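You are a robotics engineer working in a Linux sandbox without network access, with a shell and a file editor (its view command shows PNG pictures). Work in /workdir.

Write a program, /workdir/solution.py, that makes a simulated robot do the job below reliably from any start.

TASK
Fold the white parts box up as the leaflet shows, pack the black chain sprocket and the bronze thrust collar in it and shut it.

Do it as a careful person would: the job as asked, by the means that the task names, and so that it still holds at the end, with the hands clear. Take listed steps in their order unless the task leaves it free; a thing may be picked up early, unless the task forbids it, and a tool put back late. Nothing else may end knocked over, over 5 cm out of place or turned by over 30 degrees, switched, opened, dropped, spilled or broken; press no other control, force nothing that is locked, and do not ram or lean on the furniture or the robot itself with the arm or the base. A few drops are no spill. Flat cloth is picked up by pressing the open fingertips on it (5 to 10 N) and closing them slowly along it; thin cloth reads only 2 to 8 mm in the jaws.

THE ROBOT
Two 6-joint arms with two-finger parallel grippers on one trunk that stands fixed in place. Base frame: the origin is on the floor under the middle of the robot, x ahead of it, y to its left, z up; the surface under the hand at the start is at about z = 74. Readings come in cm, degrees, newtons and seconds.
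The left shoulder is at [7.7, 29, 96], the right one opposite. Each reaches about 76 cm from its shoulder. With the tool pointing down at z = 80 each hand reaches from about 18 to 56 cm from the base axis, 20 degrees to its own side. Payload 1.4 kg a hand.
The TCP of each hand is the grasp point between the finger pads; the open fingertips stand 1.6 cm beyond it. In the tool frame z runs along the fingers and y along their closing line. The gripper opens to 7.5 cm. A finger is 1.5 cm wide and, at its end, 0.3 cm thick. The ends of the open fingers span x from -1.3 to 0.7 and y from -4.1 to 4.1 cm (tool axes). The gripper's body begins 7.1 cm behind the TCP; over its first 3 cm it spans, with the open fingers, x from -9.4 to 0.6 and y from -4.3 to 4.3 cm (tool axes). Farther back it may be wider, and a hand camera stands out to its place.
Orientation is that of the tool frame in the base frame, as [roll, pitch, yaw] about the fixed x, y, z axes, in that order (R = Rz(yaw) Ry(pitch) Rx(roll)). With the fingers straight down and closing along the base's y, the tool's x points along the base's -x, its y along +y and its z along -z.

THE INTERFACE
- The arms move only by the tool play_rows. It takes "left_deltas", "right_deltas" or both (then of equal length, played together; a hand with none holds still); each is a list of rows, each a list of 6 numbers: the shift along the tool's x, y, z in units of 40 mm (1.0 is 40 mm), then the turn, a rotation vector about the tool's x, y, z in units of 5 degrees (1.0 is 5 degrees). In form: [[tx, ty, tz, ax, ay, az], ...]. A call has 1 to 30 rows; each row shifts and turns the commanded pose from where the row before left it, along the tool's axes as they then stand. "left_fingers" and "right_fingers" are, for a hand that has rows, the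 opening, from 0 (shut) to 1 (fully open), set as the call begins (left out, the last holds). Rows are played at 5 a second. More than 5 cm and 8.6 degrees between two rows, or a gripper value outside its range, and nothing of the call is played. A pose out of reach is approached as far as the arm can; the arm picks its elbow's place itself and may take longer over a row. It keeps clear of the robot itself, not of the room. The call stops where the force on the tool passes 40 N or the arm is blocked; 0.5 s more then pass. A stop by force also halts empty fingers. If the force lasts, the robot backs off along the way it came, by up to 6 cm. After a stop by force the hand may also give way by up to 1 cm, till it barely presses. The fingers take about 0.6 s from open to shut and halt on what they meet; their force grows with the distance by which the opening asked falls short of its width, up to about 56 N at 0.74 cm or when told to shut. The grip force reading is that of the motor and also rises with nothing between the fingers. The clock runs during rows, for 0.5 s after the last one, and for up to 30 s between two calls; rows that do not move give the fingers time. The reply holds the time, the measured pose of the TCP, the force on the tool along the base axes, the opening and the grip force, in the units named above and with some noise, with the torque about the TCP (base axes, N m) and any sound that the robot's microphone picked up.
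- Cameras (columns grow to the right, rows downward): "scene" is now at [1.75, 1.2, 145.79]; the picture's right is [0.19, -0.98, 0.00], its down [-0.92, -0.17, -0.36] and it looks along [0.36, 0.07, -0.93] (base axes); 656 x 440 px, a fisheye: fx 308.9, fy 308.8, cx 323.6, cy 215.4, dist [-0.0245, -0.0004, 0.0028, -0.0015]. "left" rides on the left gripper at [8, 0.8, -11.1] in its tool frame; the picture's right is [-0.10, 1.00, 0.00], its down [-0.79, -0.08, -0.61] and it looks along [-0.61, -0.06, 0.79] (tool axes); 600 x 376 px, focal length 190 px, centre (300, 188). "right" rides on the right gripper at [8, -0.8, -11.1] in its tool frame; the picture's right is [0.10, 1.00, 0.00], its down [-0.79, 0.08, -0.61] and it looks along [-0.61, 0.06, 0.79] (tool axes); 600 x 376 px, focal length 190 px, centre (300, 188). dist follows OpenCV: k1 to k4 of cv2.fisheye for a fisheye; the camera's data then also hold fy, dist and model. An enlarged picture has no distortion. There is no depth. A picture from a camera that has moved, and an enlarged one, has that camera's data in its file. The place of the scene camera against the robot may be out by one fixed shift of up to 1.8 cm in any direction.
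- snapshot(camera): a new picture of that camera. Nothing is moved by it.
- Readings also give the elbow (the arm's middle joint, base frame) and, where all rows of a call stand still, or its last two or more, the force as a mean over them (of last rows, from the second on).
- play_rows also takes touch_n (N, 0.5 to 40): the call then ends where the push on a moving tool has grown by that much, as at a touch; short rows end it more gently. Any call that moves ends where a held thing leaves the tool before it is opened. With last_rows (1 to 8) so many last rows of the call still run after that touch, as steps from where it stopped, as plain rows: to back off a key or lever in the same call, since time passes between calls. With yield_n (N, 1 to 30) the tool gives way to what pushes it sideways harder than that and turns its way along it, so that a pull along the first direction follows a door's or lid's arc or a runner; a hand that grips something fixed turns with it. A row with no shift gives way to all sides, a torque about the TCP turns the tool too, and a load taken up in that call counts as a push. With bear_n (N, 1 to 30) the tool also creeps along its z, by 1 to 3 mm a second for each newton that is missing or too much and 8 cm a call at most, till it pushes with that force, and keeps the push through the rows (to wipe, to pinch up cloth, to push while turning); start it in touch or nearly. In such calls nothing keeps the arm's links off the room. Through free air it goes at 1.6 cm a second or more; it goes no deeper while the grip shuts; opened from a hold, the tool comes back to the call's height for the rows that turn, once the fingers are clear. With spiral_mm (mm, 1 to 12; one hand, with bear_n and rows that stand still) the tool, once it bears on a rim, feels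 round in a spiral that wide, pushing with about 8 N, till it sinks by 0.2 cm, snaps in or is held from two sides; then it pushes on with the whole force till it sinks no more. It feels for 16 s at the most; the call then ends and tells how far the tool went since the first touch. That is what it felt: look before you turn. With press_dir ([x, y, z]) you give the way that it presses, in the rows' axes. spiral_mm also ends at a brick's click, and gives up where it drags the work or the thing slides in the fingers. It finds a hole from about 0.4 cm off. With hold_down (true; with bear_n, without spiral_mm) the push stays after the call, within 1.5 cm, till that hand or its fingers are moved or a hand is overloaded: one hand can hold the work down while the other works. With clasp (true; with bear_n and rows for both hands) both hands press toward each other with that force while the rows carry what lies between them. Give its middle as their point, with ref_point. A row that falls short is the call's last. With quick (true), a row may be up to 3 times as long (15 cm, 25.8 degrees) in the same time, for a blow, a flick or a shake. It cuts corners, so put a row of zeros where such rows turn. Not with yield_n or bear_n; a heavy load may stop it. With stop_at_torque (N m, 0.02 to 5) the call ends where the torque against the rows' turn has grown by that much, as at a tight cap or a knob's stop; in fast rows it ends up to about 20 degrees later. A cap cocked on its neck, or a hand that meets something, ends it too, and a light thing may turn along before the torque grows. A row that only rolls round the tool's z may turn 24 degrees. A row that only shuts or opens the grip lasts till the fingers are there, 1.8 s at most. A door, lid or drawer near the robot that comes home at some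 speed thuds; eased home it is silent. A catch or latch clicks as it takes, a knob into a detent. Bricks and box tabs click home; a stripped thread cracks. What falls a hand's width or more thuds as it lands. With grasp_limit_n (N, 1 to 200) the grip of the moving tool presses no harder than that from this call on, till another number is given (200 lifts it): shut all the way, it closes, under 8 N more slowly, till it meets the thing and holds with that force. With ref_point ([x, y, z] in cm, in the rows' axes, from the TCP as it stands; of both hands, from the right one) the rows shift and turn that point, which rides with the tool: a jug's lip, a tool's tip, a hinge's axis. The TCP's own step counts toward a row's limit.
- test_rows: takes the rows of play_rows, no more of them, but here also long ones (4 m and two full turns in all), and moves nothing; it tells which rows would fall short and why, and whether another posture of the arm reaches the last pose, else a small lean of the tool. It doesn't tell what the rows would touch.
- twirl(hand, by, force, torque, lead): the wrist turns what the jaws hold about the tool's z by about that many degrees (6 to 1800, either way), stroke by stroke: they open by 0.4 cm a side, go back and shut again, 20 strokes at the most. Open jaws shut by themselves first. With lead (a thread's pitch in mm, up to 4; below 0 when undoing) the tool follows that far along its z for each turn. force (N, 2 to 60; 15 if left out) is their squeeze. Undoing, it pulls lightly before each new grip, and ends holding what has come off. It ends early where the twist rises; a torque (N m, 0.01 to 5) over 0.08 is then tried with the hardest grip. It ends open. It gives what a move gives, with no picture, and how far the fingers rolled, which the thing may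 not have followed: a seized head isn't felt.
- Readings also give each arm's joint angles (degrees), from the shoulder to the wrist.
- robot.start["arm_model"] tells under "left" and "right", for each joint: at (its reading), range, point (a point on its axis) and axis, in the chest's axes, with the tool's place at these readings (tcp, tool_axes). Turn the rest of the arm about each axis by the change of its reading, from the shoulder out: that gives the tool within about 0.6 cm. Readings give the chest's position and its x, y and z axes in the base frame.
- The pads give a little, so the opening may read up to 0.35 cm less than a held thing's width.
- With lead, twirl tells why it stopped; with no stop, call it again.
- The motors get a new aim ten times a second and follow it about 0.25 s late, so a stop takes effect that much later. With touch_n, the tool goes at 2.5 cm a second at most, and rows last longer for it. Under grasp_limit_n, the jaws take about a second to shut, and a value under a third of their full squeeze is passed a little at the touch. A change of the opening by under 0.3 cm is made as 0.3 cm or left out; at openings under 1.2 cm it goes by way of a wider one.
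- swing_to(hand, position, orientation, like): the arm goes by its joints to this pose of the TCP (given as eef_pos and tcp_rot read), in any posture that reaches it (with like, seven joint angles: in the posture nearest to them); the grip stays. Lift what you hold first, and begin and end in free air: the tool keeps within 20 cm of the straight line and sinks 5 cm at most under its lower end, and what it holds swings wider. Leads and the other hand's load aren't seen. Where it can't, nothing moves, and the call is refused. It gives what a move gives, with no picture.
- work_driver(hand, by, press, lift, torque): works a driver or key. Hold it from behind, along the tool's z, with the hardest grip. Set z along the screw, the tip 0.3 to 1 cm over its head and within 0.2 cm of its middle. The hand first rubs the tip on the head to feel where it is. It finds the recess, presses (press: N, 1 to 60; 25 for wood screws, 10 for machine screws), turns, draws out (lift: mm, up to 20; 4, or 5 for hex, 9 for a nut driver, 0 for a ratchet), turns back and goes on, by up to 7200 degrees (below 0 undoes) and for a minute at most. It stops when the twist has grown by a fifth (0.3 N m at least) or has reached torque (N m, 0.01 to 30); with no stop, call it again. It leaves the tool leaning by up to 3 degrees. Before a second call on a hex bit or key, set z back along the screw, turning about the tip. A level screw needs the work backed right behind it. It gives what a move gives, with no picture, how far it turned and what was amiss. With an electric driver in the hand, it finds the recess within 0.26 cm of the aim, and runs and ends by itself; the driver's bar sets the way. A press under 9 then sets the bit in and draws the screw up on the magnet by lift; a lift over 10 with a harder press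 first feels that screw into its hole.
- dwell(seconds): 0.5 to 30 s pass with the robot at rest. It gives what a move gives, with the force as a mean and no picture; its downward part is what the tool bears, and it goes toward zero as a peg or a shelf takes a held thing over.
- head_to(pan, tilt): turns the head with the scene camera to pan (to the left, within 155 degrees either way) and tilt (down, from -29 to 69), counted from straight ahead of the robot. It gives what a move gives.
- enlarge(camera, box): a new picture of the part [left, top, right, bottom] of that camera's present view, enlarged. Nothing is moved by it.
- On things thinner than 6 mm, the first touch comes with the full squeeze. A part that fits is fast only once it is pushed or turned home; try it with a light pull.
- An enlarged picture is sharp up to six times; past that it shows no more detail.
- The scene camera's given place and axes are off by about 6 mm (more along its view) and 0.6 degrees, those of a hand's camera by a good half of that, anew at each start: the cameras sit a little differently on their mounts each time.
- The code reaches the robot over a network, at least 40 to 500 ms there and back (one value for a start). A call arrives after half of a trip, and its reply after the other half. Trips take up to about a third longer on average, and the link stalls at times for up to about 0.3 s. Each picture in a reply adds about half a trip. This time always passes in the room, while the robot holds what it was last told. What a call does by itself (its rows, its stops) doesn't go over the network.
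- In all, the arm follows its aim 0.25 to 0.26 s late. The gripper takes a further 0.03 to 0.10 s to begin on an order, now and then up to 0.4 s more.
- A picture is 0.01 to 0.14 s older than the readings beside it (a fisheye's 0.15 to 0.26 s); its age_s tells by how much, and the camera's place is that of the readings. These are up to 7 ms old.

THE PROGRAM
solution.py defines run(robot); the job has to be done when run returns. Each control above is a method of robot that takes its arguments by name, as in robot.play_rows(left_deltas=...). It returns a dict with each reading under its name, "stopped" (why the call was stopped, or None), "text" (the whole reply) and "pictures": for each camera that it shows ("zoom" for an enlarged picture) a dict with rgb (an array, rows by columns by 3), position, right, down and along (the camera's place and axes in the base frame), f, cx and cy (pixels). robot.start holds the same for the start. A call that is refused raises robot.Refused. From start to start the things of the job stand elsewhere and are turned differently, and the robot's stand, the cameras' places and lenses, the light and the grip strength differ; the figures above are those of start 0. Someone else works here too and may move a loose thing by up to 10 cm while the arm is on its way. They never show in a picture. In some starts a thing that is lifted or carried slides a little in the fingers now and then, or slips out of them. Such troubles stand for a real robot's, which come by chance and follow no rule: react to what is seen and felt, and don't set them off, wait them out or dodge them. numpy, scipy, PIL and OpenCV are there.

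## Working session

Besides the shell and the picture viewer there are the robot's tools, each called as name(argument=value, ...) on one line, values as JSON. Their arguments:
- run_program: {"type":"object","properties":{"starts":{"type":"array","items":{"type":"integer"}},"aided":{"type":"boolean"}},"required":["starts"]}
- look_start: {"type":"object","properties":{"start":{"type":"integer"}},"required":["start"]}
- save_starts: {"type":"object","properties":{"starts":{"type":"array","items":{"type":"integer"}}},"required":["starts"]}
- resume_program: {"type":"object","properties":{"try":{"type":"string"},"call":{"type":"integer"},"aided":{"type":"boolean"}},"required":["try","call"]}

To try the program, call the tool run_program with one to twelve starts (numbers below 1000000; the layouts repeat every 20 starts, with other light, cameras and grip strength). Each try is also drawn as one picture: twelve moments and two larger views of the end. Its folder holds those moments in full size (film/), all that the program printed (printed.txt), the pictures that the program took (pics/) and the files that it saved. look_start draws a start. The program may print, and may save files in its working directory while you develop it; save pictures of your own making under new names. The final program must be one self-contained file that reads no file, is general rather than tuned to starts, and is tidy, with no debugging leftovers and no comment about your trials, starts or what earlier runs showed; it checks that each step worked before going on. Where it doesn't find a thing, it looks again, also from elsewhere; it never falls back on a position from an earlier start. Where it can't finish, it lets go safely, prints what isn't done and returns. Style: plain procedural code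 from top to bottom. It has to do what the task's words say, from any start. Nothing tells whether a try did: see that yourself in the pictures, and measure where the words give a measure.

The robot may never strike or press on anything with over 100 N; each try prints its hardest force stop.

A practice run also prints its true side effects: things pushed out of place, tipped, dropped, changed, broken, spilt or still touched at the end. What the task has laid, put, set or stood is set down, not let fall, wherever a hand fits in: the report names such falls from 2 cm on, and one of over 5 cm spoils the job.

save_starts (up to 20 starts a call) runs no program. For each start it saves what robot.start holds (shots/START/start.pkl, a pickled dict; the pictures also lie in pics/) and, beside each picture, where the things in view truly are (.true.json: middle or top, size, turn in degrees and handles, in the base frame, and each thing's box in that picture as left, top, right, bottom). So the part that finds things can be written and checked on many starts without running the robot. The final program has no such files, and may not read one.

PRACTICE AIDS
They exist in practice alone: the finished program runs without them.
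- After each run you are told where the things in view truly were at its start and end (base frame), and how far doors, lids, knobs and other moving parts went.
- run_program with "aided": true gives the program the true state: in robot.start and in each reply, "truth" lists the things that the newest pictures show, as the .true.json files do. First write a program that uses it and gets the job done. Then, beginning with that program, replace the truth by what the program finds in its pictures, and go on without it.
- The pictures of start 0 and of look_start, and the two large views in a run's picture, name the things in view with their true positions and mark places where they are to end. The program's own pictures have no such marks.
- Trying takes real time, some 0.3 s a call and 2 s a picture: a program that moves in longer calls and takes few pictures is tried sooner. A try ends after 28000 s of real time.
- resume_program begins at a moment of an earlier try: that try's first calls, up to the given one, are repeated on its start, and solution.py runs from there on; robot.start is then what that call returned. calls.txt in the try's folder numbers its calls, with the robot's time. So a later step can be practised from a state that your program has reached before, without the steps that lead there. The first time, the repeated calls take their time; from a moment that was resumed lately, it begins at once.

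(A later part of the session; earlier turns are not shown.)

```bash
cd /workdir; cat src/l_lid.py src/m_steps.py src/n_main.py
```

```text
# ---------------------------------------------------------------- shutting the lid

LIFTED = (50, 2, 70)  # the angles of the back wall, the lid and its flap as the lid is held up
PUSH_AT = 7.6  # how far from its hinge the lid is pushed
LID_PATH = ((40, 10, -55), (60, 26, -52), (75, 37, -46), (92, 47, -40), (92, 53, -38))  # back, lid, tool's lean


def lid_end():
    return on_panel("lid", [0, 27.49, 0], {})[0]


def tilted(way, point, lean):
    """A pose of the hand at the lid, which also leans towards the robot to spare its wrist."""
    return point + 1.2 * pointing(way.heading)[:, 0], leaning(way, lean) @ spin(1, -0.2 - 0.007 * abs(lean))


def by_flap(way, back, lid, flap, radius=2.6):
    """The pose with the fingers along the lid's flap."""
    point = on_panel("flap", [0, 27.49 + radius, 0], {"back": back, "lid": lid, "flap": flap})[0]
    return tilted(way, point, back + lid + flap - 90)


def under_lid(way, end, depth):
    """The pose with the shut fingers that far in under the lid's end."""
    lean = LID_PATH[0][2]
    point, inward = end + 1.8 * slope(way, lean), slope(way, lean - 90)
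    return tilted(way, point + inward * min(depth, (point[2] - 1.1) / -inward[2]), lean)


def on_lid(way, back, lid, lean):
    """The pose with the shut fingertips on the lid's outer face."""
    point = on_panel("lid", [0, 13.14 + PUSH_AT, -HALF_CARD - 0.15], {"back": back, "lid": lid})[0]
    return tilted(way, point, lean)


def ways_to_shut():
    ways = []
    for arm, heading, turn in product(S.arms.values(), (0, 180), (0, 20)):
        way = SimpleNamespace(arm=arm, name="lid", heading=heading, out=np.array([0, 1.0, 0]))
        way.front = partial(at_front, 90 - turn * np.cos(np.radians(heading)), u=1.2 * np.cos(np.radians(heading)))
        way.ready = tilted(way, [0, 20, 16], 0)
        poses = [way.ready, by_flap(way, 0, 0, 56), by_flap(way, *LIFTED)]
        poses += [under_lid(way, np.array([0, 26, height]), depth) for height, depth in ((14, -2), (7, -2), (7, 6))]
        poses += [on_lid(way, *state) for state in LID_PATH[::2]] + [on_lid(way, 90, 76, -38), on_lid(way, 90, 90, -25)]
        holder = [way.front(-8, 9)] + [way.front()] * 8 + [way.front(-6.5, 7), way.front(-12, 9)]
        way.poses = [(arm, poses, 2), (other(arm), holder, 0)]
        ways.append(way)
    return ways


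def lift_lid(way):
    """Lifts the lid by its flap until it stays well clear of the table."""
    arm = way.arm
    for _ in range(3):
        if lid_end()[2] > 5:
            return
        start = np.array([angle(name) for name in ("back", "lid", "flap")])
        rest = np.array([24, 0, start[2]])
        S.doubt, S.safe_height = {"back": (0, 45), "lid": (0, 30)}, 16
        move(arm, [by_flap(way, *start, radius) for radius in (7, 2.6)], opening=4)
        move(arm, [by_flap(way, *start)], opening=0, rows=4, grasp_limit_n=30)
        move(arm, [by_flap(way, *x) for x in np.linspace(start, LIFTED, 8)], speed=10)
        move(arm, [by_flap(way, *LIFTED)], rows=HOLD_ROWS)
        zoom()
        move(arm, [by_flap(way, *x) for x in np.linspace(LIFTED, rest, 4)], speed=10)
        move(arm, [by_flap(way, *rest)], opening=4, rows=2)
        move(arm, [by_flap(way, *rest, 7), way.ready])
        expect("back", rest[0])
        look(arm)
    raise Failed("the lid won't stay up")


def lower_lid(way, degrees, **options):
    """Turns the lid on to this angle by the spot that the fingertips are on."""
    hinge = on_panel("lid", [0, 13.14, 0], {})[0]
    spoke, (point, R) = where(way.arm) - hinge, to_box(*pose_at(way.arm, way.arm.aim))
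    move(way.arm, [(point + spin(0, np.radians(degrees - angle("lid"))) @ spoke - spoke, R)], speed=2, **options)
    S.x[SLOT["lid"]] = np.radians(degrees)


def watch_lid(way):
    """Looks at the lid with the other hand's camera. Gives its angle."""
    S.doubt = {"lid": (angle("lid") - 18, min(angle("lid") + 12, 93))}
    loosen(POSE, [0.6, 0.6, 0.02])
    look(other(way.arm))
    return angle("lid")


def at_flap(way, degrees):
    """The pose with the other hand's fingertips on the outer face of the flap at this angle."""
    point = on_panel("flap", [0, 27.49 + 3.5, -HALF_CARD], {"flap": degrees})[0]
    return way.front(point[1] - 0.6, point[2] + np.interp(degrees, [60, 100], [0.5, -0.3]))


def swing_lid(way):
    """Pushes the back wall up and the lid over, until its flap hangs over the front wall."""
    arm, holder = way.arm, other(way.arm)
    point, R = under_lid(way, lid_end(), -2)
    move(arm, [(np.r_[point[:2], 16], R), (point, R), under_lid(way, lid_end(), 6)], opening=0)
    for state in LID_PATH:
        move(arm, [on_lid(way, *state)], speed=6)
    S.x[[SLOT["back"], SLOT["lid"], SLOT["ear", -1, 1], SLOT["ear", 1, 1]]] = np.radians([90, state[1], 90, 90])
    move(holder, [way.front(-7.1, 6.9)], force=[0, 0, 0], rows=2)
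    move(holder, [way.front(-12, 8), way.front(-12.5, 10.5)])
    for _ in range(4):
        if watch_lid(way) > 64:
            return
        lower_lid(way, 68, rows=4)
    raise Failed("the lid doesn't come down")


def tuck_flap(way):
    """Pushes the flap in past the front wall and presses the lid home."""
    arm, holder = way.arm, other(way.arm)
    zoom()
    move(holder, [at_flap(way, x) for x in arc(angle("flap") - 25, 88, 10)], speed=3)
    point, R = at_flap(way, 107)
    move(holder, [(point + at_flap(way, 88)[0] - where(holder), R)], speed=2)
    zoom()
    lower_lid(way, 76, force=[0, 0, -2])
    move(holder, [way.front(-10, 8)], speed=6)
    S.x[SLOT["flap"]] = np.radians(94)
    watch_lid(way)
    zoom()
    S.heard = ""
    lower_lid(way, 90, rows=4)
    lower_lid(way, 92, force=[0, 0, -10], rows=28)
    watch_lid(way)
    zoom()
    checkpoint('pressed')
    lower_lid(way, 85, force=[0, 0, 0], rows=4)
    lower_lid(way, 70, rows=4)
    lower_lid(way, 45, rows=10)
    S.x[SLOT["lid"]] = np.radians(85)
    zoom()
    watch_lid(way)
    read(S.robot.dwell(seconds=10)); say('rest')


def shut_lid(ways):
    """Shuts the box; the other hand holds it down at first and then tucks the flap in."""
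    way = arrive(ways)
    holder = other(way.arm)
    travel(holder, *way.front(-8, 9), 0, alone=False)
    touch_down(holder, way.front(), 12)
    loosen(POSE, [0.3, 0.3, 0.02])
    look(way.arm)
    lift_lid(way)
    checkpoint('lifted')
    swing_lid(way)
    tuck_flap(way)


def list_steps():
    """Each step's function, the ways to do it and the angle at which its flap is to rest."""
    far = 1 if np.cos(S.x[2]) > 0 else -1
    steps = [(fold_flap, ways_to_fold("inner", low_only=True), 15)]
    steps += [(fold_flap, ways_to_fold(("side", s)), 74) for s in (far, -far)]
    steps += [(fold_ear, ways_to_turn(("ear", s, -1), on_blank(20, 10))) for s in (-far, far)]
    steps += [(fold_ear, ways_to_turn(("ear", s, 1), on_blank(-10.5, -30))) for s in (-far, far)]
    steps += [(roll_front, ways_to_roll())]
    steps += [(fold_flap, ways_to_fold(("wing", s)), 89) for s in (far, -far)]
    steps += [(fold_flap, ways_to_fold("flap"), 50)]
    return steps + [(mend_ears, []), (pack, ways_to_pack()), (shut_lid, ways_to_shut())]


def let_go():
    """Eases both hands off whatever they touch and parks them."""
    for arm in sorted(S.arms.values(), key=lambda arm: arm.force[2], reverse=True):
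        point, R = pose_at(arm, arm.aim)
        if point[2] < TABLE + S.safe_height - 0.5:
            try:
                if arm.loaded and arm.opening > 2:
                    move(arm, [to_box(np.r_[point[:2], TABLE + HUB_GRIP], R)], touch_n=8)
            except Failed:
                point, R = pose_at(arm, arm.aim)
            try:
                arm.loaded = False
                move(arm, [to_box(point, R)], opening=arm.opening + 4, force=[0, 0, 0], rows=3)
                move(arm, [to_box(point - R[:, 2] * min(4, TABLE + S.safe_height - point[2]), R)])
                rise(arm, S.safe_height + 1)
            except Failed as trouble:
                print(trouble)
        swing(arm, parked(arm, 0))


def attempt(step, *arguments):
    """Does a step; where it goes wrong, lets go, finds everything anew and tries again."""
    for tries_left in (2, 1, 0):
        try:
            return step(*arguments)
        except Failed as trouble:
            if not tries_left:
                raise
            print(f"{trouble}; trying again")
            let_go()
            find_box(12, 30)
            find_parts()
```

resume_program(try="041_start18", call=385, aided=true)

```text
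start 18: the program ran to its end; ended at 982 s after 69 calls; force stops 0; side effects: none; picture: runs/047_start18/film.png
truly, at the start (base frame, cm): white parts box middle [28.8, 29.9, 74.1], turned -160.0 degrees; black chain sprocket middle [38.2, -8.7, 74.8], turned 78.0 degrees; white parts box inside top [28.9, 29.7, 74.3], turned -160.0 degrees; bronze thrust collar middle [50.9, -7.2, 74.8], turned -3.0 degrees; white parts box back wall middle [32.3, 20.1, 74.1], turned to -0.0 degrees (shut 90.0, open 0.0); white parts box right side middle [19.0, 26.4, 74.1], turned to -0.0 degrees (shut 90.0, open 0.0); white parts box left side middle [38.7, 33.4, 74.1], turned to -0.0 degrees (shut 90.0, open 0.0); white parts box right back ear middle [22.5, 16.7, 74.1], turned to 0.0 degrees (shut 90.0, open 0.0); white parts box left back ear middle [42.1, 23.7, 74.1], turned to 0.0 degrees (shut 90.0, open 0.0); white parts box front wall middle [25.3, 39.7, 74.1], turned to -0.0 degrees (shut 90.0, open 0.0); white parts box wall top middle [24.3, 42.6, 74.1], turned to -0.0 degrees (shut 90.0, open 0.0); white parts box left front ear middle [35.2, 43.0, 74.1], turned to -0.0 degrees (shut 90.0, open 0.0); white parts box lid middle [35.7, 10.7, 74.1], turned to 0.0 degrees (shut 90.0, open 0.0); white parts box inner wall middle [23.3, 45.5, 74.1], turned to -0.0 degrees (shut 90.0, open 0.0); white parts box right lid wing middle [27.0, 7.3, 74.1], turned to 0.0 degrees (shut 90.0, open 0.0); white parts box left lid wing middle [44.5, 13.6, 74.1], turned to 0.0 degrees (shut 90.0, open 0.0)
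truly, at the end (base frame, cm): white parts box middle [37.7, 5.5, 74.2], turned -155.0 degrees; white parts box inside top [37.7, 5.4, 74.3], turned -155.0 degrees; white parts box wall top middle [34.6, 12.2, 79.7], turned to 87.2 degrees (shut 90.0, open 0.0); white parts box inner wall middle [34.7, 11.9, 77.0], turned to 92.1 degrees (shut 90.0, open 0.0); white parts box front wall middle [34.4, 12.5, 76.9], turned to 89.5 degrees (shut 90.0, open 0.0); white parts box right side middle [30.7, 2.3, 76.9], turned to 89.2 degrees (shut 90.0, open 0.0); white parts box left side middle [44.6, 8.8, 76.9], turned to 89.1 degrees (shut 90.0, open 0.0); white parts box right back ear middle [36.5, -3.2, 76.9], turned to 87.1 degrees (shut 90.0, open 0.0); white parts box left back ear middle [45.2, 0.6, 76.9], turned to 83.4 degrees (shut 90.0, open 0.0); white parts box back wall middle [42.1, -3.9, 74.2], turned to -0.0 degrees (shut 90.0, open 0.0); white parts box lid middle [46.2, -12.9, 74.1], turned to 0.0 degrees (shut 90.0, open 0.0); white parts box right lid wing middle [39.9, -16.2, 76.3], turned to 92.4 degrees (shut 90.0, open 0.0); white parts box left lid wing middle [52.9, -10.2, 76.3], turned to 90.0 degrees (shut 90.0, open 0.0); white parts box lid flap middle [49.5, -20.0, 76.3], turned to 72.2 degrees (shut 90.0, open 0.0); box leaflet middle [69.1, 24.6, 87.3], turned -79.0 degrees
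truly, parts that move: white parts box back wall turns from 90 (shut) to 0 (open) degrees: -0 at the start, -1.3 to -0 on the way, -0 at the end; white parts box right side turns from 90 (shut) to 0 (open) degrees: -0 at the start, -0 to 91.5 on the way, 89.2 at the end; white parts box left side turns from 90 (shut) to 0 (open) degrees: -0 at the start, -0 to 89.2 on the way, 89.1 at the end; white parts box right back ear turns from 90 (shut) to 0 (open) degrees: 0 at the start, 0 to 146.5 on the way, 87.1 at the end; white parts box left back ear turns from 90 (shut) to 0 (open) degrees: 0 at the start, 0 to 84 on the way, 83.4 at the end; white parts box front wall turns from 90 (shut) to 0 (open) degrees: -0 at the start, -0 to 91.4 on the way, 89.5 at the end; white parts box wall top turns from 90 (shut) to 0 (open) degrees: -0 at the start, -0 to 89.5 on the way, 87.2 at the end; white parts box left front ear turns from 90 (shut) to 0 (open) degrees: -0 at the start, -0 to 96.6 on the way, 89.6 at the end
FAILED a part is out of reach
981 #454 end front=90 top=87 inner=92 flap=72 s-=89 w-=90 e--=90 e-+=83 s+=89 w+=92 e+-=90 e++=87 B[37.7, 5.5, 74.2],-155,0
real 1298
```

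```bash
cd /workdir; cat src/a_arm.py src/b_box.py src/c_motion.py
```

```text
"""Folds the white parts box, packs the sprocket and the collar in it and shuts it.

Lengths are in cm. The box frame has its origin on the table under the middle of the
box's floor, u across the box, v towards the lid and w up.
"""
from functools import partial
from itertools import product
from types import SimpleNamespace

import cv2
import numpy as np
from scipy.ndimage import map_coordinates
from scipy.spatial.transform import Rotation

TABLE = 74.0
HANDS = ("left", "right")
S = SimpleNamespace()  # the robot, its arms and the estimate of the scene


class Failed(Exception):
    """A step that can't be finished."""


# ---------------------------------------------------------------- arm geometry

JOINTS = [0, 1, 3, 4, 5, 6]  # the real joints among the seven that are read
OPEN = 7.5


def spin(axis, angle):
    """Rotation about x, y or z (0, 1, 2) by an angle or an array of angles."""
    R = np.zeros(np.shape(angle) + (3, 3))
    i, j = (axis + 1) % 3, (axis + 2) % 3
    R[..., axis, axis] = 1
    R[..., i, i] = R[..., j, j] = np.cos(angle)
    R[..., j, i] = np.sin(angle)
    R[..., i, j] = -np.sin(angle)
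    return R


def matrix(vector):
    return Rotation.from_rotvec(vector).as_matrix()


def rotvec(R):
    return Rotation.from_matrix(R).as_rotvec()


def norm(vectors):
    return np.linalg.norm(vectors, axis=-1)


def make_arm(start, hand):
    """Link lengths and joint ranges from the robot's own arm model."""
    model = start["arm_model"][hand]
    point, axis = np.array(model["point"])[JOINTS], np.array(model["axis"])[JOINTS]
    at = np.radians(model["at"])[JOINTS]
    wrist = point[5] + (point[4] - point[5]) @ axis[5] * axis[5]
    fore = point[3] - point[2]
    return SimpleNamespace(
        hand=hand,
        loaded=False,
        sign=axis[0, 2],
        base=np.r_[point[0, :2], point[1, 2]] + np.round(start["chest position"], 1),
        links=np.array([norm((point[1] - point[0])[:2]), norm(point[2] - point[1]),
                        norm(fore), norm(wrist - point[3])]),
        bend=at[1] + at[2] - np.arctan2(norm(fore[:2]), fore[2]),
        wrist=np.array(model["tool_axes"]) @ (wrist - model["tcp"]),
        limits=np.radians(model["range"])[JOINTS])


def forward(arm, q):
    """The joints' points and axes, the TCP and the tool's axes for joint angles q (..., 6)."""
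    q1, q2, q3, q4, q5, q6 = np.moveaxis(q, -1, 0)
    plane = spin(2, arm.sign * q1)
    points = [arm.base + 0 * plane[..., 0]]
    for length, pitch in zip(arm.links, (np.pi / 2, q2, q2 + q3 - arm.bend, q2 + q3 + q4)):
        points.append(points[-1] + length * (plane @ spin(1, pitch))[..., 2])
    pitched = plane @ spin(1, q2 + q3 + q4)
    R = pitched @ spin(0, arm.sign * (q5 - np.pi / 2)) @ spin(2, arm.sign * q6)
    axes = [arm.sign * plane[..., 2], plane[..., 1], plane[..., 1], plane[..., 1],
            arm.sign * pitched[..., 0], arm.sign * R[..., 2]]
    return np.stack(points + points[-1:], -2), np.stack(axes, -2), points[-1] - R @ arm.wrist, R


def inverse(arm, p, R):
    """Joint angles for TCP poses, without regard to the joints' ranges."""
    shoulder, upper, fore, drop = arm.links
    W = p + R @ arm.wrist - arm.base
    azimuth = np.arctan2(W[..., 1], W[..., 0])
    M = spin(2, -azimuth) @ R
    pitch = np.arctan2(M[..., 0, 2], M[..., 2, 2]) % (2 * np.pi)
    r = norm(W[..., :2]) - shoulder - drop * np.sin(pitch)
    z = W[..., 2] - drop * np.cos(pitch)
    elbow = np.arccos(np.clip((r * r + z * z - upper ** 2 - fore ** 2) / (2 * upper * fore), -1, 1))
    q2 = np.arctan2(r, z) - np.arctan2(fore * np.sin(elbow), upper + fore * np.cos(elbow))
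    q3 = elbow + arm.bend
    return np.stack([arm.sign * azimuth, q2, q3, pitch - q2 - q3,
                     np.pi / 2 - arm.sign * np.arcsin(M[..., 1, 2]),
                     arm.sign * np.arctan2(M[..., 1, 0], M[..., 1, 1])], -1)


def slack(arm, q):
    """How far (degrees) the joints are from their stops and the elbow from being stretched."""
    room = np.minimum(q - arm.limits[:, 0], arm.limits[:, 1] - q).min(-1)
    return np.degrees(np.minimum(room, q[..., 2] - arm.bend - 0.25))


def sag(arm, q):
    """By how much the links hang off the motors' angles under their weight."""
    points, axes, p, R = forward(arm, q)
    tool = p + R @ [-4.4, 0, -10]
    loads = np.stack([tool, points[..., 3, :], tool, tool, tool, tool], -2)
    torque = (np.cross(loads - points, [0, 0, -0.01]) * axes).sum(-1)
    return np.radians([0, 3, 0, 8.5, 6, 0]) * torque


def balls(arm, q, opening):
    """Spheres (x, y, z, radius) that fill out the gripper, the wrist and the arm."""
    finger = [(0.05, 0.12, 1.2, 0.45), (0.1, 0.3, -1, 0.6), (-2, 0.3, -1, 0.6), (-0.2, 0.6, -3.5, 0.9),
              (-2.2, 0.6, -3.5, 0.9), (-4.2, 0.6, -3.5, 0.9), (-0.5, 1.2, -6, 1.2), (-3.2, 1.2, -6, 1.2),
              (-5.8, 1.2, -6, 1.2), (-8.4, 1.2, -6.4, 1.2)]
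    tool = [(x, side * (opening / 2 + y), z, r) for x, y, z, r in finger for side in (1, -1)]
    tool += [(x, y, -8.6, 1.5) for x in (-8.2, -5.7, -3.2, -0.7) for y in (-3.4, 0, 3.4)]
    tool += [(-4.4, 0, z, 3.2) for z in (-11, -14, -17)]
    tool = np.array(tool + [(8.7, 0, -12, 1.8), (1.5, 0, -12.3, 0.6), (4.5, 0, -12.3, 0.6)])
    points, axes, p, R = forward(arm, q)
    shoulder, elbow, knuckle, wrist = np.moveaxis(points[..., 1:5, :], -2, 0)
    centres = [wrist - 2.4 * arm.sign * axes[..., 4, :], (wrist + knuckle) / 2]
    centres += [elbow + (knuckle - elbow) * t for t in np.linspace(0, 1, 7)]
    centres += [shoulder + (elbow - shoulder) * t for t in (0.3, 0.5, 0.7, 0.85)]
    centres = np.concatenate([p[..., None, :] + tool[:, :3] @ np.swapaxes(R, -1, -2),
                              np.stack(centres, -2)], -2)
    return centres, np.r_[tool[:, 3], 3.0, 3.0, [3.5] * 11]


# ---------------------------------------------------------------- the blank

HALF_CARD = 0.15


def mirrored(half):
    return half + [(-u, v) for u, v in reversed(half)]


def make_panels():
    """Each panel: its parent, a point on its crease, the way it lies from there, its outline."""
    panels = {
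        "floor": (None, (0, 0), (0, 1), mirrored([(7.65, -7.65), (7.65, 7.65)])),
        "front": ("floor", (0, -7.65), (0, -1), mirrored([(7.82, -13.19), (7.82, -7.65)])),
        "top": ("front", (0, -13.19), (0, -1), mirrored([(7.45, -13.84), (7.45, -13.19)])),
        "inner": ("top", (0, -13.84), (0, -1), mirrored([(7.1, -19.2), (7.42, -13.84)])),
        "back": ("floor", (0, 7.65), (0, 1), mirrored([(7.66, 7.65), (7.66, 13.14)])),
        "lid": ("back", (0, 13.14), (0, 1), mirrored([(7.25, 13.14), (7.25, 27.49)])),
        "flap": ("lid", (0, 27.49), (0, 1), mirrored([(6.76, 27.49), (5.56, 32.2)]))}
    side = [(7.65, -7.35), (13.17, -7.35), (13.17, 7.35), (7.65, 7.35)]
    ear = [(8.0, 7.35), (12.98, 7.35), (12.98, 11.33), (11.98, 13.35), (8.0, 13.35)]
    wing = [(7.22, 13.84), (8.14, 14.04), (9.23, 14.77), (10.57, 16.43), (11.9, 19.0), (11.9, 25.05),
            (7.22, 26.89)]
    for s in (-1, 1):
        panels["side", s] = ("floor", (s * 7.65, 0), (s, 0), np.array(side)[::s] * (s, 1))
        panels["wing", s] = ("lid", (s * 7.22, 0), (s, 0), np.array(wing)[::s] * (s, 1))
        for t in (-1, 1):
            panels["ear", s, t] = (("side", s), (0, t * 7.35), (0, t), np.array(ear)[::s * t] * (s, t))
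    return panels


PANELS = make_panels()
NAMES = list(PANELS)


def lineage(name):
    return [] if name is None else [name] + lineage(PANELS[name][0])


MOVES = np.array([[crease in lineage(name) for crease in NAMES] for name in NAMES])


def list_edges(step=0.5):
    """Points along the floor's slots, both rims of all cut edges and the creases; their normals and panels."""
    points, normals = [], []
    for s in (-1, 1):
        points += [(s * u, -7 - 0.24 * t, HALF_CARD) for u in np.arange(2.8, 5.7, step) for t in (-1, 1)]
        normals += [(0, t, 0) for _ in np.arange(2.8, 5.7, step) for t in (-1, 1)]
        points += [(s * 4.2 - 1.8 * t, -7, HALF_CARD) for t in (-1, 1)] * 4
        normals += [(t, 0, 0) for t in (-1, 1)] * 4
    owners = [0] * len(points)
    for k, (name, (_, _, _, outline)) in enumerate(PANELS.items()):
        creases = [PANELS[other][1:3] for other in NAMES[1:] if name in (other, PANELS[other][0])]
        for a, b in zip(np.array(outline), np.roll(outline, -1, axis=0)):
            length = norm(b - a)
            folded = any(max(abs((a - at) @ out), abs((b - at) @ out)) < 0.1 for at, out in creases)
            count = int(length / step / (1 + 0.5 * folded)) * (length > 1)
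            for t in (np.arange(count) + 0.8) / (count + 0.6):
                u, v = a + (b - a) * t
                tab = name == "inner" and v < -19.19 and 2.2 < abs(u) < 6.1
                if not tab or 2.8 < abs(u) < 5.5:
                    for w in (0,) if folded else (HALF_CARD, -HALF_CARD):
                        points.append((u, v - 0.3 * tab, w))
                        normals.append(((b - a)[1] / length, (a - b)[0] / length, 0))
                        owners.append(k)
    return np.array(points), np.array(normals), np.array(owners)


EDGE, EDGE_OUT, EDGE_PANEL = list_edges()
EDGE_FOLDED = EDGE[:, 2] == 0

# The estimate: the box's x, y and yaw, its creases' angles, each arm's joint offsets and camera
# mount, the scene camera's mount, and the play of the joints in the newest picture.
POSE = slice(0, 3)
CREASES = slice(3, 17)
MOUNT = {"left": slice(17, 29), "right": slice(29, 41), "scene": slice(41, 47)}
PLAY = slice(47, 53)
SLOT = {name: 2 + k for k, name in enumerate(NAMES)}


def angle(name):
    return np.degrees(S.x[SLOT[name]])


def panel_frames(x):
    """For each panel, the rotation and shift from the flat blank to the room, and its crease."""
    turns, shifts = [spin(2, x[2])], [np.array([x[0], x[1], TABLE + HALF_CARD])]
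    axes, pivots = [np.array([0, 0, 1.0])], [shifts[0]]
    for name in NAMES[1:]:
        parent, at, out, _ = PANELS[name]
        R, t = turns[NAMES.index(parent)], shifts[NAMES.index(parent)]
        at, axis = np.array([*at, 0]), np.array([out[1], -out[0], 0.0])
        fold = spin(int(out[0] != 0), x[SLOT[name]] * axis.sum())
        turns.append(R @ fold)
        shifts.append(t + R @ (at - fold @ at))
        axes.append(R @ axis)
        pivots.append(t + R @ at)
    return np.array(turns), np.array(shifts), np.array(axes), np.array(pivots)


# ---------------------------------------------------------------- moving the arms

LAG_UP = np.radians([0.42, 1.12, 0.85, 1.25, 1.1, 0.9])  # how far friction makes the joints trail
LAG_DOWN = np.radians([0.45, 1.45, 1.05, 1.3, 1.1, 1.0])
BACKLASH = np.array([0.42, 0.08, 0.04, 0.03, 0.13, 0.07])  # the links trail by this share of it again
STIFFNESS = np.array([70, 80, 80, 10, 10, 10]) * 100.0  # N cm per radian
DOWN = np.diag([-1.0, 1, -1])
TIP = np.array([0.05, 0, 1.6])  # between the fingertips, in the tool frame


def other(arm):
    return S.arms[HANDS[arm.hand == "left"]]


def read(reply):
    """Takes in the readings of a reply."""
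    for hand, arm in S.arms.items():
        R = Rotation.from_euler("xyz", reply[hand + "_tcp_rot"], degrees=True).as_matrix()
        arm.q = inverse(arm, np.array(reply[hand + "_eef_pos"]), R)
        arm.opening, arm.felt = reply[hand + "_opening"], np.array(reply[hand + "_force"])
        if reply["stopped"]:
            arm.sent, arm.adrift = arm.q, True
    return reply


def to_room(points, R):
    """Poses in the box frame as poses in the room."""
    turn = spin(2, S.x[2])
    return np.array(points, float) @ turn.T + [S.x[0], S.x[1], TABLE], turn @ R


def to_box(point, R):
    turn = spin(2, S.x[2])
    return (point - [S.x[0], S.x[1], TABLE]) @ turn, turn.T @ R


def aims_for(arm, points, R, at=TIP):
    """The joint readings at which the tool's point `at` truly is at these poses in the room."""
    q = inverse(arm, points - R @ at, R)
    return q - S.x[MOUNT[arm.hand]][:6] - sag(arm, q)


def pose_at(arm, aim, at=TIP):
    _, _, p, R = forward(arm, link_angles(arm, aim, 0, S.x))
    return p + R @ at, R


def where(arm, at=TIP):
    """Where a point of the tool is now, in the box frame."""
    _, _, p, R = forward(arm, link_angles(arm, arm.q, arm.sent - arm.q, S.x))
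    return (p + R @ at - [S.x[0], S.x[1], TABLE]) @ spin(2, S.x[2])


def straight(start, poses, speed, turn_speed):
    """A pose for each row along straight lines from start through these poses."""
    points, turns = [], []
    for (p0, R0), (p1, R1) in zip([start] + poses, poses):
        turn = rotvec(R0.T @ R1)
        count = int(max(norm(p1 - p0) / speed, np.degrees(norm(turn)) / turn_speed) * 5) + 1
        shares = np.arange(1, count + 1)[:, None] / count
        points.append(p0 + (p1 - p0) * shares)
        turns.append(R0 @ matrix(turn * shares))
    return np.concatenate(points), np.concatenate(turns)


def play(arm, aims, opening=None, force=None, at=TIP, **options):
    """Runs the joints through these aims, leading them by their lag and by the force to be given."""
    if slack(arm, np.array(aims)).min() < -2:
        raise Failed(f"a pose is out of the {arm.hand} arm's reach")
    start_force = arm.force
    arm.force = start_force if force is None else spin(2, S.x[2]) @ force
    rows, (_, _, p0, R0) = [], forward(arm, arm.sent)
    for k, aim in enumerate(aims):
        points, axes, p, R = forward(arm, aim)
        push = start_force + (arm.force - start_force) * (k + 1) / len(aims)
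        give = np.cross(axes, p + R @ at - points) @ push / STIFFNESS
        arm.lag = np.clip(arm.lag + 12 * (aim - arm.aim), -LAG_DOWN, LAG_UP)
        arm.aim, arm.sent = aim, np.clip(aim + arm.lag * (1 + BACKLASH) + give, *arm.limits.T)
        for p1, R1 in zip(*straight((p0, R0), [forward(arm, arm.sent)[2:]], 24, 42)):
            rows.append(np.r_[(p1 - p0) @ R0 / 4, np.degrees(rotvec(R0.T @ R1)) / 5].tolist())
            p0, R0 = p1, R1
    if opening is not None:
        options = {arm.hand + "_fingers": float(np.clip(opening / OPEN, 0, 1)), "grasp_limit_n": 200, **options}
    for k in range(0, len(rows), 30):
        reply = read(S.robot.play_rows(**{arm.hand + "_deltas": rows[k:k + 30]}, **options))
        S.heard += reply["text"]
        if reply["stopped"] or "out of reach" in reply["text"]:
            arm.sent = arm.q
            arrived = norm(pose_at(arm, arm.q)[0] - pose_at(arm, arm.aim)[0]) < 1.6
            if arrived and "blocked" in str(reply["stopped"]) and norm(start_force) + norm(arm.force) > 3:
                return  # a pressing hand counts as blocked
            arm.aim, arm.force = arm.q, np.zeros(3)
            raise Failed(f"the {arm.hand} hand stopped short: {reply['stopped'] or 'out of reach'}")


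def move(arm, poses, at=TIP, speed=8, turn_speed=30, rows=0, **options):
    """Takes the tool's point `at` through poses of the box frame, in at least so many rows."""
    way = straight(pose_at(arm, arm.aim, at), [to_room(*pose) for pose in poses], speed, turn_speed)
    aims = list(aims_for(arm, *way, at))
    play(arm, aims + aims[-1:] * max(1, int(rows) - len(aims)), at=at, **options)


def swing(arm, aim):
    """Goes there by the robot's own means, which also sets the commanded pose anew."""
    _, _, p, R = forward(arm, aim)
    read(S.robot.swing_to(hand=arm.hand, position=p.tolist(), like=np.insert(np.degrees(aim), 2, 0).tolist(),
                          orientation=Rotation.from_matrix(R).as_euler("xyz", degrees=True).tolist()))
    arm.sent, arm.aim, arm.force, arm.adrift = aim, arm.q, np.zeros(3), False
    arm.lag = np.clip(aim - arm.q, -LAG_DOWN, LAG_UP)


def glide(arm, aim, **options):
    """Goes there through free air, all joints turning evenly; the arm draws back where something is in its way."""
    distance = norm(forward(arm, aim)[2] - forward(arm, arm.aim)[2])
    shares = np.linspace(0, 1, int(max(distance / 4, np.degrees(abs(aim - arm.aim).max()) / 7)) + 2)[1:, None]
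    bows = np.arange(4)[:, None, None] * np.sin(np.pi * shares) * np.radians([0, -9, 6, 1, 0, 0])
    paths = arm.aim + (aim - arm.aim) * shares + bows
    centres, radii = balls(arm, paths, OPEN)
    ease = np.minimum((room_gap(centres) - radii).min(2), slack(arm, paths))
    path = paths[np.argmax(np.minimum(ease, 2).sum(1) - 0.3 * np.arange(4))]
    play(arm, list(path) + [aim], force=np.zeros(3), **options)


def pointing(heading, lean=0, towards=0):
    """The tool pointing down, its camera towards heading, its top leaning that way (degrees)."""
    axis = spin(2, np.radians(towards))[:, 1]
    return matrix(axis * np.radians(lean)) @ spin(2, np.radians(heading + 180)) @ DOWN


def rise(arm, height):
    """Lifts the fingertips straight up to that height over the table, if they are lower."""
    point, R = pose_at(arm, arm.aim)
    if point[2] < TABLE + height - 0.5:
        aims = aims_for(arm, *straight((point, R), [(np.r_[point[:2], TABLE + height], R)], 12, 30))
        play(arm, list(np.clip(aims, *(arm.limits + [0.03, -0.03]).T)), force=np.zeros(3))


def parked(arm, wrist):
    """The joints with the hand out of the way at its own side, the last one at this angle."""
    return np.r_[inverse(arm, np.array([27, -38 * arm.sign, 99.0]), DOWN)[:5], wrist]


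def park(arm):
    if norm(parked(arm, arm.aim[5]) - arm.aim) > 0.1:
        rise(arm, S.safe_height)
        glide(arm, parked(arm, arm.aim[5]))


def travel(arm, point, R, opening, alone=True):
    """Takes a hand over the box's walls to a pose above them."""
    goal = aims_for(arm, *to_room(point, R))
    if alone:
        park(other(arm))
    elif abs(goal[5] - arm.aim[5]) > 0.5:
        glide(arm, parked(arm, goal[5]))
    if norm(pose_at(arm, goal)[0] - pose_at(arm, arm.aim)[0]) > 7 or norm(goal - arm.aim) > 0.5:
        rise(arm, S.safe_height)
    glide(arm, goal, opening=opening)
    if arm.adrift:
        swing(arm, goal)


def touch_down(arm, pose, force, **options):
    """Comes down gently on this pose and presses with that force."""
    move(arm, [(pose[0] + [0, 0, 1], pose[1])], **options)
    move(arm, [pose], speed=1.5, force=[0, 0, -force], rows=6)
```

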